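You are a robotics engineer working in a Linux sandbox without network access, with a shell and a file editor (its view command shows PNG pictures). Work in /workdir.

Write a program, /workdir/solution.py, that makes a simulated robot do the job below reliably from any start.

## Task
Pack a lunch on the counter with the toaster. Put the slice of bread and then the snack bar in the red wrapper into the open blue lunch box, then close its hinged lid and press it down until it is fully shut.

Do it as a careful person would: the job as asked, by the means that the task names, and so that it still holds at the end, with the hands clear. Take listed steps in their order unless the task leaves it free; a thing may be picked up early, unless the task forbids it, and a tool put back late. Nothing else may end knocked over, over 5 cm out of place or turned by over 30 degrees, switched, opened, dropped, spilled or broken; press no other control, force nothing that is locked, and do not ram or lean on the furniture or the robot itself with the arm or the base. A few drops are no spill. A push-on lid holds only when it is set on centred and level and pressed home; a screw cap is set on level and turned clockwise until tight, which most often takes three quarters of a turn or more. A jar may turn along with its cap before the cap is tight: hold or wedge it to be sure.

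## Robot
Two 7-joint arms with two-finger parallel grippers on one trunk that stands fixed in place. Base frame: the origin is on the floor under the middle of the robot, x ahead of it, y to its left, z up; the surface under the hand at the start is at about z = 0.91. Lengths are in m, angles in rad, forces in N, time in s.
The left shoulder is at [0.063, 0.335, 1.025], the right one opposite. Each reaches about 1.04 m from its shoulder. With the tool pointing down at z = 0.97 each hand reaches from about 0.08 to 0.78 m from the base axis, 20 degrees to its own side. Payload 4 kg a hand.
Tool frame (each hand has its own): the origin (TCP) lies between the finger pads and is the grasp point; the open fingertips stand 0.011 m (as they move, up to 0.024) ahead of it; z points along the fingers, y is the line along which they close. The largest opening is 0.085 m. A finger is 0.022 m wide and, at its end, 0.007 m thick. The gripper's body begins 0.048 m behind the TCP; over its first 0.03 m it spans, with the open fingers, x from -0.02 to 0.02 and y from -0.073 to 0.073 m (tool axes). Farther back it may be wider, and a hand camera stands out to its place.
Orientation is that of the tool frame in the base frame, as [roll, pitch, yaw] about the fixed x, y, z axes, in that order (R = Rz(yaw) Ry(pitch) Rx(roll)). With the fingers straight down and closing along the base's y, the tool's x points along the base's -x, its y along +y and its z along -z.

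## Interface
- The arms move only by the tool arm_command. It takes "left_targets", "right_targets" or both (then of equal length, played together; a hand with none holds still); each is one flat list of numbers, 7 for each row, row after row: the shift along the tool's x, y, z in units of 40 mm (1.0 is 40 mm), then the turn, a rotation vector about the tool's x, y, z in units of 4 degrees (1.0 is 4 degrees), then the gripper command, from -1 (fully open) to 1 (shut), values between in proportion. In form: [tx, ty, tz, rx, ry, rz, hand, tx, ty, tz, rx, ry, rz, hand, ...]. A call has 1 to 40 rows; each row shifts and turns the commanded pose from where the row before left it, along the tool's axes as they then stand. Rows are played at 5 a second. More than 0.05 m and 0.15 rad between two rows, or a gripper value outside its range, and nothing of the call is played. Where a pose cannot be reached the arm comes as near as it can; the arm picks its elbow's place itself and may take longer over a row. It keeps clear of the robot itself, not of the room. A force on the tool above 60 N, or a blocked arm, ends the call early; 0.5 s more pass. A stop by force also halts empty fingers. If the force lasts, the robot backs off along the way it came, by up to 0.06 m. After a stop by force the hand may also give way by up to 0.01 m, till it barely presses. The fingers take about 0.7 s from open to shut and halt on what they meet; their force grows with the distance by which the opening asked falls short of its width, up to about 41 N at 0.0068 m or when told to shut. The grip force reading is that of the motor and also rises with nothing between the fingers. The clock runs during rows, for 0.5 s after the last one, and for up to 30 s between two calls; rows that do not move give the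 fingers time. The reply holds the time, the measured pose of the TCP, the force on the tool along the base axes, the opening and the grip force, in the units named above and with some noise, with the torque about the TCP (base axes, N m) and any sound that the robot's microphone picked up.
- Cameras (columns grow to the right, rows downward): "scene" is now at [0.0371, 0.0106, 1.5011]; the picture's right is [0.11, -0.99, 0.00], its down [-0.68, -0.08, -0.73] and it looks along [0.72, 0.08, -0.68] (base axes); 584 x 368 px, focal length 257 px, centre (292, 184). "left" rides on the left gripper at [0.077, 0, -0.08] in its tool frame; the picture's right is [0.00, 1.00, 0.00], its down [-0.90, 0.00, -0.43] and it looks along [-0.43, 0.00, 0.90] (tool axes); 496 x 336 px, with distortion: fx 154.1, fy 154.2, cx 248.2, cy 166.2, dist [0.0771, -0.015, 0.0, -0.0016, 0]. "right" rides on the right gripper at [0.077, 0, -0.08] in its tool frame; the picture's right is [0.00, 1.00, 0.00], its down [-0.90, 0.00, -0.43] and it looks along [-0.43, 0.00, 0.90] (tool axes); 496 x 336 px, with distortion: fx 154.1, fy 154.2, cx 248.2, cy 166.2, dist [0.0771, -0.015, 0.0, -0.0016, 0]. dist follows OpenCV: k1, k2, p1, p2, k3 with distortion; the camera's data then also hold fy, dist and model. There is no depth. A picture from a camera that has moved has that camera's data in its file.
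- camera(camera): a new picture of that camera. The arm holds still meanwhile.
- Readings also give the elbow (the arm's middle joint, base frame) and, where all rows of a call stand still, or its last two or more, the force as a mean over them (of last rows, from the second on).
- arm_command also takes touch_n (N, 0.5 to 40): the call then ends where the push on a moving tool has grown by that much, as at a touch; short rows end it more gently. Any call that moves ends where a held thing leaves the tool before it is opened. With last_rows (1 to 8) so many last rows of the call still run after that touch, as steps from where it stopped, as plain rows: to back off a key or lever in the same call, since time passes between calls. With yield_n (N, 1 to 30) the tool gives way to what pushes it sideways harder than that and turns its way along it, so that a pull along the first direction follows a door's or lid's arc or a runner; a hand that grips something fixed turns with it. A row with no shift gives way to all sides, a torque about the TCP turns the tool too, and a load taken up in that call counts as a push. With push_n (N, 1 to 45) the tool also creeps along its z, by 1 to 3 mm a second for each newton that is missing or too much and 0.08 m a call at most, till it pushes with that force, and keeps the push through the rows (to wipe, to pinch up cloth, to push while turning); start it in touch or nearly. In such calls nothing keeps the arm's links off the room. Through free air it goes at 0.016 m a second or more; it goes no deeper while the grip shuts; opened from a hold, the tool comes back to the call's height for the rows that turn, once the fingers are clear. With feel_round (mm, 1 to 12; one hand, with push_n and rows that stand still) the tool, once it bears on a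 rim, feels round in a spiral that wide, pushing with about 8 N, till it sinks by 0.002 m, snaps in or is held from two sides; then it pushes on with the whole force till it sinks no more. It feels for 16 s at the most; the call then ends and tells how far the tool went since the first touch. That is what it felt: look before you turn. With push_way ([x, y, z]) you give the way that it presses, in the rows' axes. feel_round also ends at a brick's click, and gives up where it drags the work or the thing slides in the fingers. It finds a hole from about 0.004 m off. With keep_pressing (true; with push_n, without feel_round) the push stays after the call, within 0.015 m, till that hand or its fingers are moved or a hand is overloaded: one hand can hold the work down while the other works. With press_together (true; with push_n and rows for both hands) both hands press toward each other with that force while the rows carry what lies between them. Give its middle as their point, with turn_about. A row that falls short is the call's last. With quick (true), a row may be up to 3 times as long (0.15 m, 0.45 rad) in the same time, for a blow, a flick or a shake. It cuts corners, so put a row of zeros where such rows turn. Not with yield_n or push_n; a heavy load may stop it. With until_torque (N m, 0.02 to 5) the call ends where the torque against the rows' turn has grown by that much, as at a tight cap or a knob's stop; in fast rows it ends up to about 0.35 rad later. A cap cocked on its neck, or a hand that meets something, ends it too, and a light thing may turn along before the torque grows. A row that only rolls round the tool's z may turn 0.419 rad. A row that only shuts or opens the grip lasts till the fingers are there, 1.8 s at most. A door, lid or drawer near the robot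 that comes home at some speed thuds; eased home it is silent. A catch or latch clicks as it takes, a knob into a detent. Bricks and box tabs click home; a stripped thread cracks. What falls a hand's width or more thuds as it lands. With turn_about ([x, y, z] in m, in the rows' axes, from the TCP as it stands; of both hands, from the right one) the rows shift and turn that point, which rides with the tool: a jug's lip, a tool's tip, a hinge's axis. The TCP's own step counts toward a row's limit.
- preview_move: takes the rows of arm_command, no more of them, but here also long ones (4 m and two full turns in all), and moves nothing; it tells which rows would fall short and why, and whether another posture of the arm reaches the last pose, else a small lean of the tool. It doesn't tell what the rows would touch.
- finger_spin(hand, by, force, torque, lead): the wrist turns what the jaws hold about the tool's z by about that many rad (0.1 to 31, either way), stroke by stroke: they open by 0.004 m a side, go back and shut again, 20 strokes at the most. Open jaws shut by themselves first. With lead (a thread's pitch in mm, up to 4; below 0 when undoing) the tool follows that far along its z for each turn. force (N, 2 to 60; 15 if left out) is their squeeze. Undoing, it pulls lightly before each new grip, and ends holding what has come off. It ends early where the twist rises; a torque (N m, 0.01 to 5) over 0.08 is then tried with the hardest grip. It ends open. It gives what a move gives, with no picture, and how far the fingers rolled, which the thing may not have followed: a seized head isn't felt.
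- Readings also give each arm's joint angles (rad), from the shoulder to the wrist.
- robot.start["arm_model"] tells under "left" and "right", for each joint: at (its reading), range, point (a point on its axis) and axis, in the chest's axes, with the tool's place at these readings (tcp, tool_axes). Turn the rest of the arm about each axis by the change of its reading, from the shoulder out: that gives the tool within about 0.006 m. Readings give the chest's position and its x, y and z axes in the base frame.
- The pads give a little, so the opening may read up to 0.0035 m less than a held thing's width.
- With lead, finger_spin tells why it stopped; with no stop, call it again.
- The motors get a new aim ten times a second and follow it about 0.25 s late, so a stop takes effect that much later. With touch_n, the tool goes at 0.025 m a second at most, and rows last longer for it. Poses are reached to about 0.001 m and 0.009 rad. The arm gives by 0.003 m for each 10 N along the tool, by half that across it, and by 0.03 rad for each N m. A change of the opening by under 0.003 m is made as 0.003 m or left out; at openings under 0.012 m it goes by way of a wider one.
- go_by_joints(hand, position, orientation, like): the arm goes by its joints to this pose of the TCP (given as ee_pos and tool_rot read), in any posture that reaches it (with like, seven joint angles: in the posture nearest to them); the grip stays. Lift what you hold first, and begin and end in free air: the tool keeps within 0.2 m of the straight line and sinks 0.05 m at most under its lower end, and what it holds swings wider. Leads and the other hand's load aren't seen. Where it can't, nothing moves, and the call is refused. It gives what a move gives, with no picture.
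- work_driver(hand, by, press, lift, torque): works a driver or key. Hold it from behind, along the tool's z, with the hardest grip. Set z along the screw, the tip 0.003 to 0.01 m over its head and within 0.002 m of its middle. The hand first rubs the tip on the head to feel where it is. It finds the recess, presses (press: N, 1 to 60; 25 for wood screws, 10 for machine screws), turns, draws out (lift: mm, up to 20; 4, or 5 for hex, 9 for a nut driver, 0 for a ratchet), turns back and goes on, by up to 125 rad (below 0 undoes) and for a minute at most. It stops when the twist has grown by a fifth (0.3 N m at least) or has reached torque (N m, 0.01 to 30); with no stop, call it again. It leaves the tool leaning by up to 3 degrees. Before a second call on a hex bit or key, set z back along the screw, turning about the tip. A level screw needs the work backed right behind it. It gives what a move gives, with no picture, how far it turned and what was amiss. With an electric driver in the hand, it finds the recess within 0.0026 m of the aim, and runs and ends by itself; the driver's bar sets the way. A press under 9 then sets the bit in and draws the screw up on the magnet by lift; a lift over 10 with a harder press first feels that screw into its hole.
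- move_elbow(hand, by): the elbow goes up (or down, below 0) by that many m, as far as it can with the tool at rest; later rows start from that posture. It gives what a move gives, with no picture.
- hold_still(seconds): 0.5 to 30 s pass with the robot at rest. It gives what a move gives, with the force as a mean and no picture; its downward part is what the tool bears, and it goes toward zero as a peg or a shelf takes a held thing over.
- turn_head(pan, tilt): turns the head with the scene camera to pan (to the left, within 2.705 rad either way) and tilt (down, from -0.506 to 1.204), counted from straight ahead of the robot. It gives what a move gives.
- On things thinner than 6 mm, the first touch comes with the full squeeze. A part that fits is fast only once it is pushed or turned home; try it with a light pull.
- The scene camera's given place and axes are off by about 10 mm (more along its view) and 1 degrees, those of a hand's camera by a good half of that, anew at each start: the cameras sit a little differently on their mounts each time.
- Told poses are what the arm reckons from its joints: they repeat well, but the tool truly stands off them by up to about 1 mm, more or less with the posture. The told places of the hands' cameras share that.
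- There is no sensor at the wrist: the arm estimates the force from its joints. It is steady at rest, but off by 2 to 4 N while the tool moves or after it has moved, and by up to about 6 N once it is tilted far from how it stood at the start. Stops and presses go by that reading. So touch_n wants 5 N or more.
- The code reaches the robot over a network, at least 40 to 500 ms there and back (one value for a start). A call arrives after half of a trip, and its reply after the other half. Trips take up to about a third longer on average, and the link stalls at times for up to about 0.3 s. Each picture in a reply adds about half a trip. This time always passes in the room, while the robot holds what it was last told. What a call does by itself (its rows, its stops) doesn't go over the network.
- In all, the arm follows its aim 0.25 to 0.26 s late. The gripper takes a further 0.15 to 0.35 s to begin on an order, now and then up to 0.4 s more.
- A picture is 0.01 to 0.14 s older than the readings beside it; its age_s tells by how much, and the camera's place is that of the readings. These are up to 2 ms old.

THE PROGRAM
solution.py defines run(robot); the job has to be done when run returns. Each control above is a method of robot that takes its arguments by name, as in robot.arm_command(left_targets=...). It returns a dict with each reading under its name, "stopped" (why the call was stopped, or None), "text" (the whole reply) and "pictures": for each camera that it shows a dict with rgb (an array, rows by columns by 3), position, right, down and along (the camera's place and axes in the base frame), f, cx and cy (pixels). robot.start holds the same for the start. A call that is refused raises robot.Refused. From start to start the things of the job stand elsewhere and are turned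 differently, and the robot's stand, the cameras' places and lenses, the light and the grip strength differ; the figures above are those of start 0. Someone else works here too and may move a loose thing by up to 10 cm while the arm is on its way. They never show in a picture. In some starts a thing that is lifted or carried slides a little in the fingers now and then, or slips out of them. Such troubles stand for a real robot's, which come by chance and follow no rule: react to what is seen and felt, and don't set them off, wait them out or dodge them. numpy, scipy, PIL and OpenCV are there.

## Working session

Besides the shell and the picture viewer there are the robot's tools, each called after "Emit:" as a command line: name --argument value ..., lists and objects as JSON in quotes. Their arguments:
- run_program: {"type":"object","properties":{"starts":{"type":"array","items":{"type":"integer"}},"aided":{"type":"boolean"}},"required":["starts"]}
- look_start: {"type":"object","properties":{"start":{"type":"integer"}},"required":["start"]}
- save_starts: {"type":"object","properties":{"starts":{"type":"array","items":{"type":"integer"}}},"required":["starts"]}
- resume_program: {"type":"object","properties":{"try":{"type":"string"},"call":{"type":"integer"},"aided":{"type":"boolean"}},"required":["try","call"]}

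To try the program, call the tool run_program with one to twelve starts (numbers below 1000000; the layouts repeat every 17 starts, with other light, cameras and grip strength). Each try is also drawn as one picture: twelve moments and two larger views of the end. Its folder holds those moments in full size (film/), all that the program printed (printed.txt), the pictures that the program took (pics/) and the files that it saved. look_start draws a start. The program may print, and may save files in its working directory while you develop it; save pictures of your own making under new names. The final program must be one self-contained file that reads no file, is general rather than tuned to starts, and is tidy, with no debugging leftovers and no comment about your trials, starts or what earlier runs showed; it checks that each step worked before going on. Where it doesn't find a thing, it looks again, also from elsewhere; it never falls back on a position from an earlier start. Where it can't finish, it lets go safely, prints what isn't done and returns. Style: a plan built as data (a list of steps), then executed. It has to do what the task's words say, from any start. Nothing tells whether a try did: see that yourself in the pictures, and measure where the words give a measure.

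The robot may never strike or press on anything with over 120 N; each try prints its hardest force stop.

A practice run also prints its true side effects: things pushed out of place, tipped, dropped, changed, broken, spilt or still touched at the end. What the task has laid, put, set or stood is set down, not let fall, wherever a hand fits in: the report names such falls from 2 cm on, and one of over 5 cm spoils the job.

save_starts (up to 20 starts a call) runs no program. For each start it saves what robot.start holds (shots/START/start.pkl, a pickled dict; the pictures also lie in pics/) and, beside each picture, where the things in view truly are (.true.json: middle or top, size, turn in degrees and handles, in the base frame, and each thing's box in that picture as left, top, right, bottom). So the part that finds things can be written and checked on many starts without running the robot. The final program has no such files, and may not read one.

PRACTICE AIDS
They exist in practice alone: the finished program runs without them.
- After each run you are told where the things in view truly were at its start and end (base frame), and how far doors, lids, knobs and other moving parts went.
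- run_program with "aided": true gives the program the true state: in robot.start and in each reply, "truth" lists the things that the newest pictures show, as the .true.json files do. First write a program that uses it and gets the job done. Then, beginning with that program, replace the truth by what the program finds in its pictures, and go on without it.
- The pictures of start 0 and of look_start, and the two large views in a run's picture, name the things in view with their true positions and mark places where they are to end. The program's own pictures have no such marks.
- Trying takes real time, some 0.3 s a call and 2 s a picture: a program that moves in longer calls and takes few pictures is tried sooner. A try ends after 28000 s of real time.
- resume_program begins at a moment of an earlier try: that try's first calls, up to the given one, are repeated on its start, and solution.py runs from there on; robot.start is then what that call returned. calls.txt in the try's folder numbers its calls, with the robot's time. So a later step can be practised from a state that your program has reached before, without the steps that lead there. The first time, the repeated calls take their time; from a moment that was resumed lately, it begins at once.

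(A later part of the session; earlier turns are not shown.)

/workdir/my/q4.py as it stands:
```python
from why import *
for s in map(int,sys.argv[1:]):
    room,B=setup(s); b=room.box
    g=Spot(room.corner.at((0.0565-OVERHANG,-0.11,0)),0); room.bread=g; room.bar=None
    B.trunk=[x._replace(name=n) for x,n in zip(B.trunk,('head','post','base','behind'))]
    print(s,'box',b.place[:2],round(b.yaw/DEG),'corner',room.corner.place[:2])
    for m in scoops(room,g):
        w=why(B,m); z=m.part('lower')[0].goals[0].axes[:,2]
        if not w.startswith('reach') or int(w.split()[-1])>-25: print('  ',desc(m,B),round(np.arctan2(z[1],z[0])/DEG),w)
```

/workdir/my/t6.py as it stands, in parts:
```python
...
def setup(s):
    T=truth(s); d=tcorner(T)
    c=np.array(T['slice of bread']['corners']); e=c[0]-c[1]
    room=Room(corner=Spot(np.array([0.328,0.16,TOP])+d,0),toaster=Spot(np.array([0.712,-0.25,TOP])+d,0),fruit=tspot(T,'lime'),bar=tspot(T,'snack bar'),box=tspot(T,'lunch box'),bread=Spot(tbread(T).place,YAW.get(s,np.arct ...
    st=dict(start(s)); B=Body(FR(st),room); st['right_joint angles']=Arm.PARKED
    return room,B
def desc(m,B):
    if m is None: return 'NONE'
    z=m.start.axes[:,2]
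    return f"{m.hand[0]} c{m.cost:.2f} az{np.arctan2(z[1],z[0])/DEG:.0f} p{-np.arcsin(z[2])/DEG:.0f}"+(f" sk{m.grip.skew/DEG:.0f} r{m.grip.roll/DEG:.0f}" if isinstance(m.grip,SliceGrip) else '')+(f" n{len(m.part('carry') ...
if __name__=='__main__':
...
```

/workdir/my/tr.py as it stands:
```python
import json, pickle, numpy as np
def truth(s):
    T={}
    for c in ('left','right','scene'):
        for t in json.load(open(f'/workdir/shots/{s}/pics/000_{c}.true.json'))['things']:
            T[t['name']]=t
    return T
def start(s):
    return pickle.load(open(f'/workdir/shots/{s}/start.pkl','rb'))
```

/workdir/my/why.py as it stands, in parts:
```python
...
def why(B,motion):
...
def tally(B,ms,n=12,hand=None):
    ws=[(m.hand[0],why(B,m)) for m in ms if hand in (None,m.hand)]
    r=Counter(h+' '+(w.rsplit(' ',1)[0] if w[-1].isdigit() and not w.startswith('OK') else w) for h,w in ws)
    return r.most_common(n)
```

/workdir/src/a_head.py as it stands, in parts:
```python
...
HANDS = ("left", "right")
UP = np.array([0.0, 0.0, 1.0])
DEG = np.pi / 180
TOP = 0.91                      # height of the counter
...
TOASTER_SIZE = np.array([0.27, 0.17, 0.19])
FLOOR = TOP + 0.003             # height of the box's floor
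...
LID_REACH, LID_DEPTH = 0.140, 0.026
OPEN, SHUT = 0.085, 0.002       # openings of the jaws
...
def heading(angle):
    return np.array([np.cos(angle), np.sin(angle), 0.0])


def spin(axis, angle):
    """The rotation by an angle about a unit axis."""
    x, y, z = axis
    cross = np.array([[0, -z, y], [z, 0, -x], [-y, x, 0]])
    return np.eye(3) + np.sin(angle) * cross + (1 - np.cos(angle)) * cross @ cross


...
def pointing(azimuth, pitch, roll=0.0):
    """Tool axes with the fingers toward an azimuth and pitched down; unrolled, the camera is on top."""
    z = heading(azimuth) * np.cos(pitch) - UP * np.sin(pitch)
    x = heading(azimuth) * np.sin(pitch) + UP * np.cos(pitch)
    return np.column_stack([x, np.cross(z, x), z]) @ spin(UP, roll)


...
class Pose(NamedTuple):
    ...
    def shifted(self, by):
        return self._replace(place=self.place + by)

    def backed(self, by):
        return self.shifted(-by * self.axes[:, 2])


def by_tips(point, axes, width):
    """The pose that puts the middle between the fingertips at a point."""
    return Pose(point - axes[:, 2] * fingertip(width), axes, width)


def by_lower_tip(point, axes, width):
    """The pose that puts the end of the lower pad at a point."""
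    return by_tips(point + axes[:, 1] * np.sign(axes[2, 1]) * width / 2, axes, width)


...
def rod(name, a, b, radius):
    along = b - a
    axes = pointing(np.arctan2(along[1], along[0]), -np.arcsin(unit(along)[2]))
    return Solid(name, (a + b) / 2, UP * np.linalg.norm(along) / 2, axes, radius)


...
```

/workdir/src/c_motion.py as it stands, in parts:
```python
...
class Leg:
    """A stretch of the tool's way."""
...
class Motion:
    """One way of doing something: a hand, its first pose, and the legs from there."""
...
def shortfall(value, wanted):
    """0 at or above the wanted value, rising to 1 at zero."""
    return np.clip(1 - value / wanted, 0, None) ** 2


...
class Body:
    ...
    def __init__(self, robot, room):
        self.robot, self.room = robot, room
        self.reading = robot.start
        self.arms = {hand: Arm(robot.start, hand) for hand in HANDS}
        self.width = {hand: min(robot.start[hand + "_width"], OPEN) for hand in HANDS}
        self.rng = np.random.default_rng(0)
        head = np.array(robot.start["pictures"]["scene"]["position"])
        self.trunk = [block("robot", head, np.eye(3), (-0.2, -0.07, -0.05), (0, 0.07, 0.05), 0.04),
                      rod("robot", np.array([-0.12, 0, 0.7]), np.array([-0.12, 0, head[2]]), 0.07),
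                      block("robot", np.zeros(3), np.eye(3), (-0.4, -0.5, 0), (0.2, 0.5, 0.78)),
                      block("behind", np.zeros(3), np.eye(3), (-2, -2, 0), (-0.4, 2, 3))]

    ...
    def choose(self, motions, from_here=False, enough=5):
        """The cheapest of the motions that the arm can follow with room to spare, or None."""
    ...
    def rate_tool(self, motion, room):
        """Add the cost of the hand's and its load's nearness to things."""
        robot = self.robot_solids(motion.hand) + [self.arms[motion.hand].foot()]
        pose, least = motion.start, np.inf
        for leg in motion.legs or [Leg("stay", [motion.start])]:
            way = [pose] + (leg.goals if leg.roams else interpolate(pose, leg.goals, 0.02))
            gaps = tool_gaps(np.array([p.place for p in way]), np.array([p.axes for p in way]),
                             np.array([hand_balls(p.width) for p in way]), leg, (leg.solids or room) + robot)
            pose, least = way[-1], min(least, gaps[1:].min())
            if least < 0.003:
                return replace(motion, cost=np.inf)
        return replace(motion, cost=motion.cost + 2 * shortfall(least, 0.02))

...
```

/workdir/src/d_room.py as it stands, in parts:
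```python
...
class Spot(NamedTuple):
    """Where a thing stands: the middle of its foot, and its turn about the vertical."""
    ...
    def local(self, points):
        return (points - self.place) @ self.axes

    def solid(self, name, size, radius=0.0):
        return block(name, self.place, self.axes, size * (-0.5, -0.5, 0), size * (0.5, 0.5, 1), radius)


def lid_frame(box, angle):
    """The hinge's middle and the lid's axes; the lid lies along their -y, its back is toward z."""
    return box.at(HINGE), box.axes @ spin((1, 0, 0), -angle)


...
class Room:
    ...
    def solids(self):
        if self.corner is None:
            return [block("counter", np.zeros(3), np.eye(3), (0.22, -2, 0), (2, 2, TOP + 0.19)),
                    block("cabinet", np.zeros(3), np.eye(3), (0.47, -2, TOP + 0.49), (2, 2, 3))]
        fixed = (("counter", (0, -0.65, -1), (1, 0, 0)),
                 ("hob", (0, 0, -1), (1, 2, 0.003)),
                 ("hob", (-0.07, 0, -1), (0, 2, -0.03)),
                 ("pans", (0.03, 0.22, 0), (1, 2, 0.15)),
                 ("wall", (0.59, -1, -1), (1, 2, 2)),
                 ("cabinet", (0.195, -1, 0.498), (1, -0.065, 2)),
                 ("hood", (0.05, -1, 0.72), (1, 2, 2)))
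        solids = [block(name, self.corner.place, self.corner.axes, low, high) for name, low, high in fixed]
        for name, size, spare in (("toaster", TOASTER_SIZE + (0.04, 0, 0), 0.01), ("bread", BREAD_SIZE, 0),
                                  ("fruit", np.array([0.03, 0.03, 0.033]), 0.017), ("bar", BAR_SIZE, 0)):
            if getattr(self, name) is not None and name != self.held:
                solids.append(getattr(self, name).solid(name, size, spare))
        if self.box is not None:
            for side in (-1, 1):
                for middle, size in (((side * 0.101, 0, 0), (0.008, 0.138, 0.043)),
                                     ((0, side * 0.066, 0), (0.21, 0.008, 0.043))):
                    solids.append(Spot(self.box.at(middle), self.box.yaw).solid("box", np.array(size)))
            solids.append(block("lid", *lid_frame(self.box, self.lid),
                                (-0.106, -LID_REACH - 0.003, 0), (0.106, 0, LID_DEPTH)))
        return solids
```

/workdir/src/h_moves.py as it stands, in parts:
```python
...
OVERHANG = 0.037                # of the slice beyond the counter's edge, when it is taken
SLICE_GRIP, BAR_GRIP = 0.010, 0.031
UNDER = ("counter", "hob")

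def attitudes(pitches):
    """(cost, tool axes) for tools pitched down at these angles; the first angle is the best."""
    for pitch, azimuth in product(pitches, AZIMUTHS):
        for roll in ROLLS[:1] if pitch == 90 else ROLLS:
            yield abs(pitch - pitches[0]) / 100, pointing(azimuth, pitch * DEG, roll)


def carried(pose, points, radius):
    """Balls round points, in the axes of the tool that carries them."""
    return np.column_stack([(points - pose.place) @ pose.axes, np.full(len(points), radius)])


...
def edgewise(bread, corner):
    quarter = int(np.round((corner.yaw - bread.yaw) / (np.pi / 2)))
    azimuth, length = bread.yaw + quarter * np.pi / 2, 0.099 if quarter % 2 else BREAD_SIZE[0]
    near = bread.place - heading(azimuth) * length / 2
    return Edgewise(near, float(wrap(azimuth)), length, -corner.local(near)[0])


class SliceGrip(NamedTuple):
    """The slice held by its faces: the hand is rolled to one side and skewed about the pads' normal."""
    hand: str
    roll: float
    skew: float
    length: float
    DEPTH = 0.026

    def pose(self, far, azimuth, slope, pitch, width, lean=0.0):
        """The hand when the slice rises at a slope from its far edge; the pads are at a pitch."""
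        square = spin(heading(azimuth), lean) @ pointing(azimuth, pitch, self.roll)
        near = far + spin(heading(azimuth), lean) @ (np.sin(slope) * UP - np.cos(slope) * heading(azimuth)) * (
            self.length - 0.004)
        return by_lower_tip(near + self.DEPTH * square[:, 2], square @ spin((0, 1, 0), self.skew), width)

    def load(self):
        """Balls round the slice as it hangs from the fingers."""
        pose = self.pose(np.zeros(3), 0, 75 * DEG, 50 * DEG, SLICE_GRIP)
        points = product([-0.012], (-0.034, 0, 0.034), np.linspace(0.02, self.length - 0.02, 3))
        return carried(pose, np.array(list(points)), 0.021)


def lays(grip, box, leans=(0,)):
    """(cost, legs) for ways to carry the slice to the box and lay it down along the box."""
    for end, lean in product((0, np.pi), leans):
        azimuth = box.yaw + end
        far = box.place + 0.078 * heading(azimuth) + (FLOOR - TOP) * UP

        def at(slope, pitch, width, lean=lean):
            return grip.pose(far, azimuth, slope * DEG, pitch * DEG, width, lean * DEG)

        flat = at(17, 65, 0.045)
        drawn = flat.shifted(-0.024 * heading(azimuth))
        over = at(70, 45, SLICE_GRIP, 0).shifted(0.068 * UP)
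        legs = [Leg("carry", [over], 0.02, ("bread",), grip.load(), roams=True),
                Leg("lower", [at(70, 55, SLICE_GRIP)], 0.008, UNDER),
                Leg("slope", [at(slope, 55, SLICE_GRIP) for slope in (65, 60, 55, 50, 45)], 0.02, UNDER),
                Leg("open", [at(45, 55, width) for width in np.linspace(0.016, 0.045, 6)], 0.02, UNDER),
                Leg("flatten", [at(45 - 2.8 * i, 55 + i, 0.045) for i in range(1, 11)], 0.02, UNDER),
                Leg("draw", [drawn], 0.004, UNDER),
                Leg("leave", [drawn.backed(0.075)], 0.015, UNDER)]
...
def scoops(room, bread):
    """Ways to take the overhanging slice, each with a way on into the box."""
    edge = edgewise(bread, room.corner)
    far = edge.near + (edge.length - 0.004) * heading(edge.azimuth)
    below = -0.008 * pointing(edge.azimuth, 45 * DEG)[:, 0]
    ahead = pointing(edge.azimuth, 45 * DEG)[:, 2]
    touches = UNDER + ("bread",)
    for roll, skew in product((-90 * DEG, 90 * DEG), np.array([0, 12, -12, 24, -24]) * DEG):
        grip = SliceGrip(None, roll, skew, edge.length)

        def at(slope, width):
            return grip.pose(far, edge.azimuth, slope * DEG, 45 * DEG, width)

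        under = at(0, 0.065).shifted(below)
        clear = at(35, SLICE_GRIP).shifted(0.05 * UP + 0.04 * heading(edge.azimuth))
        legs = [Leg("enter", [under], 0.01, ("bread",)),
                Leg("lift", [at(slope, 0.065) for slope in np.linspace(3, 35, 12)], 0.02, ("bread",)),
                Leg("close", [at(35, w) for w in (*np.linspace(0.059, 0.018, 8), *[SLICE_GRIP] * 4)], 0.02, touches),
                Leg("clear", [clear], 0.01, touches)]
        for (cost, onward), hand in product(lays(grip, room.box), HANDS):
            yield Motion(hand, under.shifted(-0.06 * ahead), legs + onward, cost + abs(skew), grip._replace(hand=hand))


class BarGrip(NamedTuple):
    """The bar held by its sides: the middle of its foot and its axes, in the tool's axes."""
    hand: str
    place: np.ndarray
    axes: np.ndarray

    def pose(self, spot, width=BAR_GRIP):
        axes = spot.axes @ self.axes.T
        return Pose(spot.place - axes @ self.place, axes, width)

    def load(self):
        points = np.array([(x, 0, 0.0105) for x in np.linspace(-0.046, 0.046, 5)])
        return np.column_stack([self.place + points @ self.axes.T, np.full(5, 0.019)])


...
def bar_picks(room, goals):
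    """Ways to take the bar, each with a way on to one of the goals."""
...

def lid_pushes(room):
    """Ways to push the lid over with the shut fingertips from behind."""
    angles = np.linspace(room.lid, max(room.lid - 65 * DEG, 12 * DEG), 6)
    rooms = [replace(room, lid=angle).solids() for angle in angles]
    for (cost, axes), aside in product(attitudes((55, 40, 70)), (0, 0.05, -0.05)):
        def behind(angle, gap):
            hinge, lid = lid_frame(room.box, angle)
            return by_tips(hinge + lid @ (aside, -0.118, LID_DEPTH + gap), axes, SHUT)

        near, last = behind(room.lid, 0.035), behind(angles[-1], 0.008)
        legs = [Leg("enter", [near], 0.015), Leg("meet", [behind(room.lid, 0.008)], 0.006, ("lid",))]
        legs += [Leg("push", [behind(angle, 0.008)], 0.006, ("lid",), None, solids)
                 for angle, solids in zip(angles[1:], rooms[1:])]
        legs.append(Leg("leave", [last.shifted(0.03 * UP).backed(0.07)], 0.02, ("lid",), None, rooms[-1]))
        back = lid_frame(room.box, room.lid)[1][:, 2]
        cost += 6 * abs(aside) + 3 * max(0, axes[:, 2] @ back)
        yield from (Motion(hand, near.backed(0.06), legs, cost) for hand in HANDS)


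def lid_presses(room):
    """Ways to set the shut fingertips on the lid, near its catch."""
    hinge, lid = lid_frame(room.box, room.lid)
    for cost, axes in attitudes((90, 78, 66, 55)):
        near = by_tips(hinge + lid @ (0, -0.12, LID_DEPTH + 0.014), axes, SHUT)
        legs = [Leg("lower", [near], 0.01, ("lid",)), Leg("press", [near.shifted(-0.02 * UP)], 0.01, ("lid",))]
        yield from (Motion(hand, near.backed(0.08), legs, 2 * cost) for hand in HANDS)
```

```bash
cd /workdir; cat > my/ed.py <<'EOF'
def sub(f,a,b):
    f='/workdir/src/'+f; s=open(f).read(); assert s.count(a)==1,(f,a,s.count(a)); open(f,'w').write(s.replace(a,b))
def between(f,a,b,new):
    f='/workdir/src/'+f; s=open(f).read(); i=s.index(a); j=s.index(b,i) if b else len(s); open(f,'w').write(s[:i]+new+s[j:])
EOF
cd my; python3 - <<'EOF'
from ed import *
sub('c_motion.py','''                      rod("robot", np.array([-0.12, 0, 0.7]), np.array([-0.12, 0, head[2]]), 0.07),
''','''                      rod("robot", np.array([-0.08, 0, 1.0]), np.array([-0.08, 0, head[2]]), 0.035),
                      rod("robot", np.array([-0.12, 0, 0.7]), np.array([-0.12, 0, 1.0]), 0.08),
''')
sub('d_room.py','''("toaster", TOASTER_SIZE + (0.04, 0, 0), 0.01)''','''("toaster", TOASTER_SIZE, 0.005)''')
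sub('d_room.py','''        if self.box is not None:
''','''        if self.toaster is not None:
            solids.append(self.toaster.solid("toaster", TOASTER_SIZE * (1.2, 0.4, 0.9), 0.01))
        if self.box is not None:
''')
sub('h_moves.py','np.array([0, 12, -12, 24, -24]) * DEG','np.arange(-21, 22, 7) * DEG')
sub('h_moves.py','under.shifted(-0.06 * ahead), legs + onward','under.shifted(-0.05 * ahead), legs + onward')
EOF
cat > q3.py <<'EOF'
from why import *
for s in map(int,sys.argv[1:]):
    room,B=setup(s); b=room.box;  room.bar=room.fruit=None; out=[]
    for y in (-0.06,-0.12,-0.2,-0.3):
        g=Spot(room.corner.at((0.0565-OVERHANG,y,0)),0); room.bread=g
        t=time.time(); m=B.choose(scoops(room,g)); out.append(desc(m,B)+f' {time.time()-t:.0f}s')
    print(s,round(b.yaw/DEG),' | '.join(out))
EOF
OMP_NUM_THREADS=1 python3 q3.py 0 1 2 3 4 5 6 7 8 > /tmp/a & OMP_NUM_THREADS=1 python3 q3.py 9 10 11 12 13 14 15 16 >/tmp/b; wait; cat /tmp/a /tmp/b
```

```text
0 180 r c2.58 az-10 p45 sk-7 r-90 n2 1s | l c2.60 az10 p45 sk7 r-90 n2 1s | l c2.51 az10 p45 sk7 r-90 n2 1s | l c2.72 az-10 p45 sk-7 r-90 n2 1s
1 155 r c2.62 az-10 p45 sk-7 r-90 n2 1s | l c2.57 az19 p43 sk14 r-90 n2 1s | l c2.43 az0 p45 sk0 r-90 n2 1s | l c2.73 az-19 p43 sk14 r90 n2 2s
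2 41 NONE 0s | NONE 0s | NONE 0s | NONE 0s
3 74 r c4.65 az-19 p43 sk14 r90 n3 10s | r c3.86 az-10 p45 sk7 r90 n4 11s | l c4.57 az-19 p43 sk14 r90 n3 8s | l c3.69 az10 p45 sk7 r-90 n3 5s
4 -64 r c2.85 az19 p43 sk14 r-90 n2 1s | l c2.78 az19 p43 sk-14 r90 n2 1s | l c2.57 az10 p45 sk-7 r90 n2 1s | l c2.44 az10 p45 sk-7 r90 n2 1s
5 88 NONE 2s | l c3.96 az19 p43 sk14 r-90 n4 2s | NONE 2s | NONE 2s
6 176 r c2.33 az0 p45 sk0 r-90 n2 1s | r c2.35 az0 p45 sk0 r-90 n2 1s | l c2.60 az19 p43 sk14 r-90 n2 1s | l c2.54 az0 p45 sk0 r-90 n3 1s
7 -166 r c2.28 az0 p45 sk0 r-90 n2 1s | r c2.53 az0 p45 sk0 r-90 n3 1s | l c2.51 az0 p45 sk0 r-90 n2 1s | l c2.30 az0 p45 sk0 r-90 n2 1s
8 43 r c3.36 az0 p45 sk0 r90 n2 4s | r c3.35 az0 p45 sk0 r90 n3 4s | r c3.56 az-19 p43 sk14 r90 n2 4s | l c2.56 az0 p45 sk0 r90 n2 2s
9 -156 r c2.51 az10 p45 sk7 r-90 n2 1s | r c2.45 az10 p45 sk7 r-90 n2 1s | r c2.38 az0 p45 sk0 r-90 n2 1s | l c2.49 az0 p45 sk0 r-90 n2 1s
10 112 l c4.53 az19 p43 sk14 r-90 n3 2s | r c3.91 az-19 p43 sk14 r90 n5 3s | l c4.95 az-10 p45 sk-7 r-90 n3 5s | l c4.80 az-10 p45 sk-7 r-90 n4 7s
11 -177 r c2.28 az0 p45 sk0 r-90 n2 1s | r c2.29 az0 p45 sk0 r-90 n2 1s | l c2.35 az0 p45 sk0 r-90 n2 1s | l c2.40 az10 p45 sk7 r-90 n3 1s
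12 169 r c2.32 az0 p45 sk0 r-90 n2 1s | r c2.33 az0 p45 sk0 r-90 n2 1s | l c2.55 az0 p45 sk0 r-90 n3 1s | l c2.49 az0 p45 sk0 r-90 n2 1s
13 130 r c2.73 az19 p43 sk14 r-90 n2 1s | l c2.67 az19 p43 sk14 r-90 n3 2s | l c2.83 az10 p45 sk7 r-90 n2 3s | l c3.98 az-19 p43 sk-14 r-90 n4 5s
14 -165 r c2.64 az10 p45 sk7 r-90 n2 1s | r c2.75 az0 p45 sk0 r-90 n2 1s | l c2.62 az0 p45 sk0 r-90 n2 1s | l c2.46 az0 p45 sk0 r-90 n2 1s
15 -23 r c2.69 az10 p45 sk-7 r90 n2 1s | r c3.03 az0 p45 sk0 r90 n2 1s | l c2.98 az19 p43 sk-14 r90 n2 1s | l c2.41 az10 p45 sk-7 r90 n2 1s
16 17 l c2.67 az19 p43 sk-14 r90 n2 1s | l c2.70 az0 p45 sk0 r90 n3 1s | l c2.27 az0 p45 sk0 r90 n2 1s | l c2.25 az0 p45 sk0 r90 n2 1s
```

```bash
cd /workdir/my; OMP_NUM_THREADS=1 python3 q4.py 2 5 > /tmp/a & OMP_NUM_THREADS=1 python3 q4.py 10 >/tmp/b; wait; cat /tmp/a /tmp/b
```

```text
2 box [0.672 0.028] 41 corner [0.328 0.21 ]
   r c0.37 az-28 p41 sk-21 r-90 n1 7 carry:cam~lid -20
   r c0.24 az-19 p43 sk-14 r-90 n1 18 carry:cam~lid -13
   r c0.12 az-10 p45 sk-7 r-90 n1 29 carry:cam~lid -1
   l c0.00 az0 p45 sk0 r-90 n1 41 lower:cam~lid -7
   r c0.00 az0 p45 sk0 r-90 n1 41 lower:cam~lid -7
   l c0.12 az10 p45 sk7 r-90 n1 53 reach leave -7
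   r c0.12 az10 p45 sk7 r-90 n1 53 flatten:cam~lid -4
   r c0.24 az19 p43 sk14 r-90 n1 64 flatten:body~toaster -0
   l c0.24 az19 p43 sk14 r-90 n1 -116 reach carry -18
   r c0.37 az28 p41 sk21 r-90 n1 75 slope:body~toaster -10
   l c0.37 az28 p41 sk21 r-90 n1 -105 slope:body~lid -1
   r c0.37 az28 p41 sk-21 r90 n1 75 carry:cam~toaster 1
   l c0.37 az28 p41 sk-21 r90 n1 -105 carry:cam~lid -20
   r c0.24 az19 p43 sk-14 r90 n1 64 slope:cam~toaster -20
   l c0.24 az19 p43 sk-14 r90 n1 -116 reach carry -18
   l c0.12 az10 p45 sk-7 r90 n1 53 reach leave -7
   r c0.12 az10 p45 sk-7 r90 n1 53 slope:cam~toaster -15
   l c0.00 az0 p45 sk0 r90 n1 41 slope:cam~toaster -8
   r c0.00 az0 p45 sk0 r90 n1 41 slope:cam~toaster -8
   r c0.12 az-10 p45 sk7 r90 n1 29 slope:cam~toaster 0
   r c0.24 az-19 p43 sk14 r90 n1 18 draw:cam~toaster -4
   r c0.37 az-28 p41 sk21 r90 n1 7 slope:body~lid -1
5 box [0.76  0.056] 88 corner [0.378 0.21 ]
   r c0.37 az-28 p41 sk-21 r-90 n1 54 carry:cam~lid -20
   r c0.24 az-19 p43 sk-14 r-90 n1 65 carry:cam~lid -13
   r c0.12 az-10 p45 sk-7 r-90 n1 76 reach lower -16
   l c0.12 az10 p45 sk7 r-90 n1 -80 OK draw:link~box 6
   l c0.24 az19 p43 sk14 r-90 n1 -69 arm~head -4
   l c0.37 az28 p41 sk21 r-90 n1 -58 slope:body~lid -1
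   l c0.37 az28 p41 sk-21 r90 n1 -58 carry:cam~lid -20
   l c0.24 az19 p43 sk-14 r90 n1 -69 carry:cam~lid -13
   l c0.12 az10 p45 sk-7 r90 n1 -80 carry:cam~lid -1
   r c0.12 az-10 p45 sk7 r90 n1 76 reach lower -16
   r c0.24 az-19 p43 sk14 r90 n1 65 leave:cam~toaster -10
   r c0.37 az-28 p41 sk21 r90 n1 54 slope:body~lid -1
10 box [0.637 0.087] 112 corner [0.278 0.21 ]
   r c0.37 az-28 p41 sk-21 r-90 n1 78 carry:cam~lid -20
   r c0.24 az-19 p43 sk-14 r-90 n1 89 carry:cam~lid -13
   r c0.12 az-10 p45 sk-7 r-90 n1 100 carry:cam~lid -1
   r c0.00 az0 p45 sk0 r-90 n1 112 reach carry -17
   l c0.00 az0 p45 sk0 r-90 n1 -68 joints enter
   l c0.12 az10 p45 sk7 r-90 n1 -56 OK draw:link~box 6
   l c0.24 az19 p43 sk14 r-90 n1 -45 arm~post 9
   r c0.24 az19 p43 sk14 r-90 n1 -45 reach carry -22
   l c0.37 az28 p41 sk21 r-90 n1 -34 slope:body~lid -1
   r c0.37 az28 p41 sk21 r-90 n1 -34 slope:body~lid -1
   l c0.37 az28 p41 sk-21 r90 n1 -34 carry:cam~lid -20
   r c0.37 az28 p41 sk-21 r90 n1 -34 carry:cam~lid -20
   l c0.24 az19 p43 sk-14 r90 n1 -45 carry:cam~lid -13
   r c0.24 az19 p43 sk-14 r90 n1 -45 reach carry -22
   l c0.12 az10 p45 sk-7 r90 n1 -56 carry:cam~lid -1
   r c0.00 az0 p45 sk0 r90 n1 112 reach carry -17
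   l c0.00 az0 p45 sk0 r90 n1 -68 lower:cam~lid -7
   r c0.12 az-10 p45 sk7 r90 n1 100 arm~head -3
   r c0.24 az-19 p43 sk14 r90 n1 89 OK draw:link~box 6
   r c0.37 az-28 p41 sk21 r90 n1 78 slope:body~lid -1
```

```bash
cd /workdir/my; python3 - <<'EOF'
from ed import *
between('h_moves.py','class SliceGrip','class BarGrip','''class SliceGrip(NamedTuple):
    """The slice held by its faces: the hand is rolled to one side, skewed about the pads' normal and set aside."""
    hand: str
    roll: float
    skew: float
    aside: float
    length: float
    DEPTH = 0.026

    def pose(self, far, azimuth, slope, pitch, width):
        """The hand when the slice rises at a slope from its far edge; the pads are at a pitch."""
        square = pointing(azimuth, pitch * DEG, self.roll)
        near = far - (self.length - 0.004) * pointing(azimuth, slope * DEG)[:, 2]
        tip = near + self.DEPTH * square[:, 2] + self.aside * heading(azimuth + np.pi / 2)
        return by_lower_tip(tip, square @ spin((0, 1, 0), self.skew), width)

    def load(self):
        """Balls round the slice as it hangs from the fingers."""
        points = product([-0.012], (-0.034, 0, 0.034), np.linspace(0.02, self.length - 0.02, 3))
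        return carried(self.pose(np.zeros(3), 0, 75, 50, SLICE_GRIP), np.array(list(points)), 0.021)


def lays(grip, box):
    """(cost, legs) for ways to carry the slice to the box and lay it down along it."""
    for end, steeper in product((0, np.pi), (0, 8)):
        azimuth = box.yaw + end
        far = box.place + 0.078 * heading(azimuth) + (FLOOR - TOP) * UP

        def at(slope, pitch, width):
            return grip.pose(far, azimuth, slope, pitch + steeper, width)

        over, flat = at(70, 45, SLICE_GRIP).shifted(0.068 * UP), at(17, 65, 0.045)
        drawn = flat.shifted(-0.024 * heading(azimuth))
        yield steeper / 12, [
            Leg("carry", [over], 0.02, ("bread",), grip.load(), roams=True),
            Leg("lower", [at(70, 55, SLICE_GRIP)], 0.008, UNDER),
            Leg("slope", [at(slope, 55, SLICE_GRIP) for slope in (65, 60, 55, 50, 45)], 0.02, UNDER),
            Leg("open", [at(45, 55, width) for width in np.linspace(0.016, 0.045, 6)], 0.02, UNDER),
            Leg("flatten", [at(45 - 2.8 * i, 55 + i, 0.045) for i in range(1, 11)], 0.02, UNDER),
            Leg("draw", [drawn], 0.004, UNDER),
            Leg("leave", [drawn.backed(0.07)], 0.015, UNDER)]


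def scoops(room, bread):
    """Ways to take the overhanging slice, each with a way on into the box."""
    edge = edgewise(bread, room.corner)
    far = edge.near + (edge.length - 0.004) * heading(edge.azimuth)
    normal, _, ahead = pointing(edge.azimuth, 45 * DEG).T
    touches = UNDER + ("bread",)
    for roll, skew, aside in product((-90 * DEG, 90 * DEG), np.arange(-21, 22, 7) * DEG, (0, 0.012, -0.012)):
        grip = SliceGrip(None, roll, skew, aside, edge.length)

        def at(slope, width):
            return grip.pose(far, edge.azimuth, slope, 45, width)

        under = at(0, 0.065).shifted(-0.008 * normal)
        clear = at(35, SLICE_GRIP).shifted(0.05 * UP + 0.04 * heading(edge.azimuth))
        legs = [Leg("enter", [under], 0.01, ("bread",)),
                Leg("lift", [at(slope, 0.065) for slope in np.linspace(3, 35, 12)], 0.02, ("bread",)),
                Leg("close", [at(35, w) for w in (*np.linspace(0.059, 0.018, 8), *[SLICE_GRIP] * 4)], 0.02, touches),
                Leg("clear", [clear], 0.01, touches)]
        for (cost, onward), hand in product(lays(grip, room.box), HANDS):
            yield Motion(hand, under.shifted(-0.05 * ahead), legs + onward, cost + 2 * abs(skew) + 50 * abs(aside),
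                         grip._replace(hand=hand))


''')
EOF
sed -i 's/r{m.grip.roll\/DEG:.0f}"/r{m.grip.roll\/DEG:.0f} a{m.grip.aside*1000:.0f} P{-np.arcsin(m.part("lower")[0].goals[0].axes[2,2])\/DEG:.0f}"/' t6.py; sed -i "s/P{-np.arcsin(m.part(\"lower\")/P{-np.arcsin(m.part('lower')/" t6.py
OMP_NUM_THREADS=1 python3 q3.py 2 5 > /tmp/a & OMP_NUM_THREADS=1 python3 q3.py 3 10 >/tmp/b; wait; cat /tmp/a /tmp/b
```

```text
2 41 NONE 5s | r c5.91 az-19 p43 sk14 r90 a0 P60 n3 4s | r c5.50 az10 p45 sk7 r-90 a-12 P62 n4 6s | r c5.12 az-19 p43 sk14 r90 a0 P60 n3 3s
5 88 l c4.73 az19 p43 sk14 r-90 a12 P53 n3 6s | l c3.50 az19 p43 sk14 r-90 a0 P53 n4 5s | NONE 6s | l c4.49 az19 p43 sk14 r-90 a12 P60 n3 7s
3 74 r c4.36 az-19 p43 sk14 r90 a0 P53 n4 14s | r c4.00 az-19 p43 sk14 r90 a0 P53 n4 28s | l c4.37 az19 p43 sk14 r-90 a12 P53 n3 24s | l c3.98 az10 p45 sk7 r-90 a0 P62 n4 14s
10 112 r c4.66 az-10 p45 sk7 r90 a0 P54 n4 5s | r c4.16 az-19 p43 sk14 r90 a0 P53 n3 7s | r c4.29 az-19 p43 sk14 r90 a0 P53 n4 8s | l c4.86 az-10 p45 sk-7 r-90 a0 P54 n3 47s
```

```bash
cd /workdir/my; python3 - <<'EOF'
from ed import *
sub('c_motion.py','pose, least = motion.start, np.inf','pose, cost = motion.start, motion.cost')
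sub('c_motion.py','''            pose, least = way[-1], min(least, gaps[1:].min())
            if least < 0.003:
                return replace(motion, cost=np.inf)
        return replace(motion, cost=motion.cost + 2 * shortfall(least, 0.02))''','''            if gaps[1:].min() < 0.003:
                return replace(motion, cost=np.inf)
            pose, cost = way[-1], cost + shortfall(gaps[1:].min(), 0.02)
        return replace(motion, cost=cost)''')
EOF
cat > q6.py <<'EOF'
from why import *
for s in map(int,sys.argv[1:]):
    room,B=setup(s); b=room.box; room.bread=None
    B.trunk=[x._replace(name=n) for x,n in zip(B.trunk,('head','neck','post','base','behind'))]
    goals=[(abs(y)*10+abs(a),Spot(room.box.at((0,y,0.017)),room.box.yaw+a)) for y in (-0.01,-0.025) for a in (0,0.25,-0.25)]
    t=time.time(); m=B.choose(bar_picks(room,goals))
    print(s,round(b.yaw/DEG),'bar',room.bar.place[:2],round(room.bar.yaw/DEG),desc(m,B),m and why(B,m),f'{time.time()-t:.0f}s')
    if m is None: print('    ',[x for x in tally(B,list(bar_picks(room,goals))[::3],20) if 'reach' not in x[0]][:7])
    room.bar=None
    t=time.time(); m=B.choose(lid_pushes(room))
    print('   lid',desc(m,B),m and why(B,m),f'{time.time()-t:.0f}s')
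    if m is None: print('    ',[x for x in tally(B,list(lid_pushes(room)),20) if 'reach' not in x[0]][:9])
EOF
OMP_NUM_THREADS=1 python3 q6.py 0 1 2 3 4 5 6 7 8 > /tmp/a & OMP_NUM_THREADS=1 python3 q6.py 9 10 11 12 13 14 15 16 >/tmp/b; wait; cat /tmp/a /tmp/b
```

```text
0 180 bar [ 0.352 -0.134] 90 l c1.60 az-90 p60 n2 OK open:link~box 13 1s
   lid NONE None 0s
     [('r enter:link~toaster', 78), ('l enter:link~lid', 46), ('r enter:cam~toaster', 18), ('l enter:link~toaster', 12), ('r enter:link~lid', 12), ('l enter:cam~toaster', 4), ('l enter:cam~lid', 2)]
1 155 bar [ 0.431 -0.105] -21 l c1.73 az-21 p60 n3 OK open:link~box 13 2s
   lid l c1.65 az30 p40 OK meet:link~lid 11 0s
2 41 bar [ 0.376 -0.009] -72 l c2.15 az-72 p60 n2 OK open:link~lid 14 20s
   lid l c1.59 az-90 p55 OK meet:link~lid 9 0s
3 74 bar [ 0.317 -0.034] 72 l c2.64 az-108 p75 n4 OK open:pad~box 16 14s
   lid l c0.51 az0 p55 OK meet:link~lid 11 0s
4 -64 bar [ 0.372 -0.015] 123 l c1.60 az-57 p60 n2 OK open:link~box 13 1s
   lid NONE None 0s
     [('l enter:link~lid', 76), ('r enter:link~lid', 34), ('l meet:link~lid', 6), ('l enter:cam~lid', 2), ('r enter:cam~lid', 1), ('r enter:cam~toaster', 1)]
5 88 bar [ 0.549 -0.02 ] -11 l c3.77 az-11 p48 n5 OK close:link~bar 11 4s
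   lid l c0.77 az0 p40 OK meet:link~lid 18 0s
6 176 bar [ 0.384 -0.089] -93 l c2.12 az-93 p75 n3 OK open:pad~box 16 2s
   lid NONE None 0s
     [('r enter:link~toaster', 92), ('l enter:link~lid', 78), ('l enter:link~toaster', 45), ('r enter:link~lid', 14), ('r enter:cam~toaster', 9), ('r enter:pad~toaster', 4), ('l enter:cam~lid', 4), ('l enter:cam~toaster', 1), ('r enter:cam~lid', 1)]
7 -166 bar [ 0.431 -0.113] 114 l c1.84 az-66 p75 n3 OK open:pad~box 16 2s
   lid NONE None 0s
     [('l enter:link~lid', 93), ('r enter:link~toaster', 41), ('r enter:link~lid', 22), ('r enter:cam~toaster', 20), ('l enter:link~toaster', 5), ('l enter:cam~toaster', 4), ('r meet:link~lid', 3), ('l enter:cam~lid', 2), ('r enter:cam~lid', 2)]
8 43 bar [ 0.391 -0.266] -174 l c1.88 az6 p75 n3 OK open:pad~box 16 3s
   lid l c1.05 az-90 p55 OK meet:link~lid 9 0s
9 -156 bar [ 0.504 -0.049] 34 l c1.88 az34 p75 n3 OK open:pad~box 16 1s
   lid NONE None 0s
     [('l enter:link~lid', 103), ('r enter:link~toaster', 24), ('r enter:cam~toaster', 23), ('r enter:link~lid', 18), ('l enter:cam~toaster', 8), ('r meet:link~lid', 6), ('l enter:link~toaster', 5), ('l enter:cam~lid', 4), ('l meet:link~lid', 3)]
10 112 bar [ 0.34  -0.083] -156 l c2.42 az-156 p75 n4 OK open:pad~box 16 6s
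   lid l c0.61 az0 p40 OK meet:link~lid 14 1s
11 -177 bar [ 0.441 -0.313] 165 l c2.45 az-15 p60 n3 OK straddle:link~fruit 5 2s
   lid NONE None 0s
     [('l enter:link~lid', 69), ('r enter:link~toaster', 67), ('r enter:cam~toaster', 16), ('l enter:link~toaster', 15), ('r enter:link~lid', 6), ('l meet:link~lid', 4), ('r meet:link~lid', 4), ('l enter:cam~toaster', 4), ('l enter:cam~lid', 3)]
12 169 bar [ 0.426 -0.067] 170 l c1.88 az-10 p75 n3 OK open:pad~box 16 2s
   lid r c2.16 az30 p40 OK enter:pad~toaster 8 1s
13 130 bar [ 0.382 -0.079] 120 l c1.92 az-60 p60 n3 OK open:link~box 13 3s
   lid l c0.93 az0 p55 OK meet:link~lid 9 0s
14 -165 bar [0.392 0.042] 86 l c1.90 az86 p75 n2 OK open:pad~box 16 1s
   lid NONE None 0s
     [('l enter:link~lid', 63), ('r enter:link~toaster', 28), ('r enter:cam~toaster', 19), ('r enter:link~lid', 11), ('l enter:cam~toaster', 4), ('r enter:cam~lid', 2), ('l enter:cam~lid', 1)]
15 -23 bar [ 0.333 -0.136] -79 l c2.05 az-79 p90 n3 OK open:pad~box 16 2s
   lid l c0.96 az-60 p55 OK meet:link~lid 7 0s
16 17 bar [ 0.43  -0.138] -29 l c1.29 az-29 p60 n2 OK open:link~box 13 1s
   lid l c0.48 az-60 p55 OK meet:link~lid 12 0s
```

```bash
cd /workdir/my; cat e9.py; echo ------; cat e10.py; cat ../runs/014_start0/printed.txt | head -40
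```

```text
def lid(B):
    T={t['name']:t for t in B.last['truth']}
    print('   lid',T['lunch box lid']['now'],T['lunch box']['centre'],T['lunch box']['yaw'],T['lunch box']['tilt'])
def run(robot):
    B=Bot(robot)
    B.move('right',[0.3,-0.35,1.15])
    h='left'
    R=tilted(0,45,1)
    P=np.array([0.712,-0.056,0.954])
    def at(a,r,o): 
        a=np.radians(a); return P+r*np.array([0,np.cos(a),np.sin(a)])+o*np.array([0,-np.sin(a),np.cos(a)])
    B.move(h,[0.62,0.03,1.15],R,width=0.002); B.pic(h,'box_a')
    B.move(h,[0.65,-0.1,1.17],R); print(B.last['left_joint angles']); B.pic(h,'box_b')
    f=lambda a:at(a,0.122,0.036)-R[:,2]*0.024
    B.move(h,f(108)+[0,0,0.06],R); B.move(h,f(108),R,step=0.01); B.pic(h); B.pic('scene')
    last=108
    for a in (90,75,60,45):
        B.path(h,[(f(x),R) for x in np.linspace(last,a,6)[1:]],step=0.01); last=a
        B.pic(h); lid(B)
    B.pic('scene')
------
def lid(B):
    T={t['name']:t for t in B.last['truth']}
    print('   lid',T['lunch box lid']['now'],T['lunch box']['centre'],T['lunch box']['yaw'],T['lunch box']['tilt'])
def run(robot):
    B=Bot(robot); h='left'
    R=tilted(0,70,1)
    f=lambda z:np.array([0.712,0.054+0.05,z])-R[:,2]*0.024
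    B.move(h,f(1.05),R,width=0.002); B.pic(h,'ajar'); lid(B)
    B.move(h,f(0.995),R,step=0.01)
    for z in (0.989,0.986,0.983,0.980,0.977,0.974,0.971):
        B.move(h,f(z),R,step=0.002)
        if z in (0.983,0.980,0.977,0.974,0.971): B.pic(h); lid(B)
    B.move(h,f(1.05),R,step=0.01); B.pic(h,'shut'); lid(B)
 left t 77.1 [0.7033, 0.1034, 1.073] [2.796, 0.005, 1.567] F [-0.5, -3.0, 0.7] w 0.002 0.0 stop None []
   lid 2.6 [0.712, 0.054, 0.931] -180.0 0
 left t 79.4 [0.7041, 0.1048, 1.0174] [2.796, -0.007, 1.571] F [1.3, -1.8, 2.3] w 0.002 0.0 stop None []
 left t 80.7 [0.7038, 0.1044, 1.0132] [2.782, 0.0, 1.573] F [1.1, -1.3, 6.7] w 0.0015 0.2 stop None []
 left t 82.0 [0.7042, 0.1044, 1.0121] [2.788, 0.0, 1.574] F [-1.2, 0.1, 10.2] w 0.0015 0.0 stop None []
 left t 83.5 [0.7033, 0.1034, 1.0068] [2.791, 0.003, 1.569] F [-0.7, -0.5, 11.3] w 0.0025 0.1 stop None ['heard: click']
   lid -0.0 [0.715, 0.052, 0.931] -180.0 0
 left t 85.1 [0.7036, 0.1031, 1.0065] [2.794, 0.0, 1.569] F [-0.8, -1.3, 15.2] w 0.0027 1.2 stop None []
   lid -0.0 [0.715, 0.052, 0.931] -180.0 0
 left t 87.3 [0.7038, 0.1029, 1.0062] [2.782, 0.002, 1.57] F [-2.6, 0.8, 21.7] w 0.0025 2.8 stop None []
   lid -0.0 [0.716, 0.051, 0.931] -180.0 0
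 left t 89.9 [0.7045, 0.1031, 1.0063] [2.782, 0.007, 1.567] F [-2.7, 0.8, 30.1] w 0.0025 10.3 stop None []
   lid -0.0 [0.716, 0.051, 0.931] -180.0 0
 left t 93.5 [0.7049, 0.1031, 1.0078] [2.77, 0.003, 1.575] F [-0.5, 1.3, 4.2] w 0.0 9.5 stop stopped in row 7 (left hand): the arm was blocked; the commanded pose is now the measured one []
   lid -0.0 [0.715, 0.051, 0.931] -180.0 0
 left t 95.9 [0.7035, 0.1036, 1.0698] [2.791, 0.0, 1.564] F [0.1, -2.7, 0.5] w 0.002 0.0 stop None []
   lid -0.0 [0.715, 0.052, 0.931] -180.0 0
```

```bash
cd /workdir/my; python3 - <<'EOF'
from ed import *
sub('h_moves.py','def attitudes(pitches):','def attitudes(pitches, yaw=0.0):')
sub('h_moves.py','pointing(azimuth, pitch * DEG, roll)\n\n\ndef carried','pointing(yaw + azimuth, pitch * DEG, roll)\n\n\ndef carried')
between('h_moves.py','def lid_pushes','def lid_presses','''def lid_pushes(room):
    """Ways to push the lid over with the shut fingertips from behind."""
    angles = np.linspace(room.lid, max(room.lid - 60 * DEG, 12 * DEG), 5)
    rooms = [replace(room, lid=angle - 6 * DEG).solids() for angle in angles]
    _, inward, back = lid_frame(room.box, room.lid)[1].T
    for (cost, axes), aside, spare in product(attitudes((45, 60, 35), room.box.yaw), (0, 0.06, -0.06), (0.035, 0.024)):
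        def behind(angle, gap):
            hinge, lid = lid_frame(room.box, angle)
            return by_tips(hinge + lid @ (aside, -0.12, LID_DEPTH + gap), axes, SHUT)

        near, last = behind(room.lid, spare), behind(angles[-1], 0.01)
        legs = [Leg("enter", [near], 0.012)]
        legs += [Leg("push", [behind(angle, 0.01)], 0.007, ("lid",), None, solids)
                 for angle, solids in zip(angles, rooms)]
        legs.append(Leg("leave", [last.shifted(0.02 * UP).backed(0.04)], 0.02, ("lid",), None, rooms[-1]))
        cost += 4 * abs(aside) + 3 * max(0, axes[:, 2] @ back)
        yield from (Motion(hand, near.shifted(-0.045 * inward), legs, cost) for hand in HANDS)


''')
EOF
cat > q6.py <<'EOF'
from why import *
for s in map(int,sys.argv[1:]):
    room,B=setup(s); b=room.box; room.bread=None
    B.trunk=[x._replace(name=n) for x,n in zip(B.trunk,('head','neck','post','base','behind'))]
    room.bar=None
    t=time.time(); m=B.choose(lid_pushes(room))
    o=f"{s} {round(b.yaw/DEG)} lid {desc(m,B)} {m and why(B,m)} {m and b.local(m.legs[0].goals[0].backed(-0.025).place).round(3)} {time.time()-t:.0f}s"
    if m is None: print('    ',[x for x in tally(B,list(lid_pushes(room)),20) if 'reach' not in x[0]][:9])
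    room.lid=0.045; m=B.choose(lid_presses(room)); print(o,'| press',desc(m,B))
EOF
OMP_NUM_THREADS=1 python3 q6.py 0 1 2 3 4 5 6 7 8 > /tmp/a & OMP_NUM_THREADS=1 python3 q6.py 9 10 11 12 13 14 15 16 >/tmp/b; wait; cat /tmp/a /tmp/b
```

```text
     [('r enter:link~toaster', 175), ('l enter:link~lid', 115), ('r enter:link~lid', 50), ('r enter:cam~toaster', 49), ('l enter:link~toaster', 24), ('l enter:cam~toaster', 13), ('l enter:pad~lid', 10), ('l enter:cam~lid', 4), ('r enter:pad~lid', 2)]
0 180 lid NONE None None 1s | press l c0.68 az-60 p66
1 155 lid l c0.89 az5 p45 OK push:link~lid 14 [0.06  0.161 0.144] 0s | press l c0.85 az-60 p66
2 41 lid l c0.27 az-79 p45 OK push:link~lid 23 [-0.     0.161  0.144] 0s | press l c1.26 az-90 p55
3 74 lid l c0.54 az-76 p45 OK push:link~lid 14 [-0.     0.161  0.144] 0s | press l c0.88 az-90 p66
     [('l enter:link~lid', 170), ('r enter:link~lid', 79), ('l enter:pad~lid', 26), ('r enter:pad~lid', 18), ('l push:link~lid', 9), ('l enter:cam~lid', 7), ('r enter:cam~toaster', 3)]
4 -64 lid NONE None None 1s | press l c1.39 az0 p55
5 88 lid l c0.43 az-62 p45 OK push:link~lid 14 [-0.     0.161  0.144] 0s | press l c1.14 az-60 p55
     [('r enter:link~toaster', 204), ('l enter:link~lid', 160), ('r enter:link~lid', 56), ('l enter:link~toaster', 49), ('r enter:cam~toaster', 40), ('l enter:pad~toaster', 30), ('l enter:pad~lid', 28), ('r enter:pad~toaster', 22), ('l enter:cam~lid', 8)]
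6 176 lid NONE None None 1s | press l c0.84 az-90 p66
     [('l enter:link~lid', 172), ('r enter:link~toaster', 100), ('r enter:link~lid', 76), ('r enter:cam~toaster', 60), ('l enter:pad~lid', 26), ('l enter:cam~toaster', 11), ('r push:link~lid', 11), ('l push:link~lid', 9), ('l enter:link~toaster', 8)]
7 -166 lid NONE None None 1s | press l c1.39 az-60 p78
8 43 lid l c1.61 az-107 p45 OK push:link~lid 14 [-0.     0.161  0.144] 0s | press l c0.97 az-90 p66
9 -156 lid r c2.62 az54 p45 OK push:link~lid 7 [-0.06   0.161  0.144] 1s | press l c0.84 az-90 p78
10 112 lid l c0.46 az-38 p45 OK push:link~lid 14 [-0.     0.161  0.144] 0s | press l c0.85 az-60 p66
     [('l enter:link~lid', 162), ('r enter:link~toaster', 146), ('r enter:link~lid', 56), ('r enter:cam~toaster', 44), ('l enter:pad~lid', 22), ('l enter:link~toaster', 20), ('r enter:pad~toaster', 13), ('l enter:cam~lid', 8), ('l enter:cam~toaster', 8)]
11 -177 lid NONE None None 1s | press l c0.81 az-60 p66
12 169 lid l c1.07 az19 p45 OK enter:pad~lid 12 [0.06  0.15  0.147] 0s | press l c0.81 az-90 p66
13 130 lid l c0.60 az-20 p45 OK push:link~lid 14 [-0.     0.161  0.144] 0s | press l c1.16 az-90 p66
     [('l enter:link~lid', 129), ('r enter:link~toaster', 67), ('r enter:cam~toaster', 52), ('r enter:link~lid', 42), ('l enter:pad~lid', 14), ('l enter:cam~toaster', 13), ('l enter:cam~lid', 7), ('l enter:link~toaster', 7), ('r enter:cam~lid', 7)]
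14 -165 lid NONE None None 1s | press l c0.83 az-60 p66
15 -23 lid l c0.32 az-83 p45 OK push:link~lid 23 [0.    0.161 0.144] 0s | press l c1.45 az0 p55
16 17 lid l c0.30 az-73 p45 OK enter:pad~lid 27 [0.    0.161 0.144] 0s | press l c0.83 az-60 p66
```

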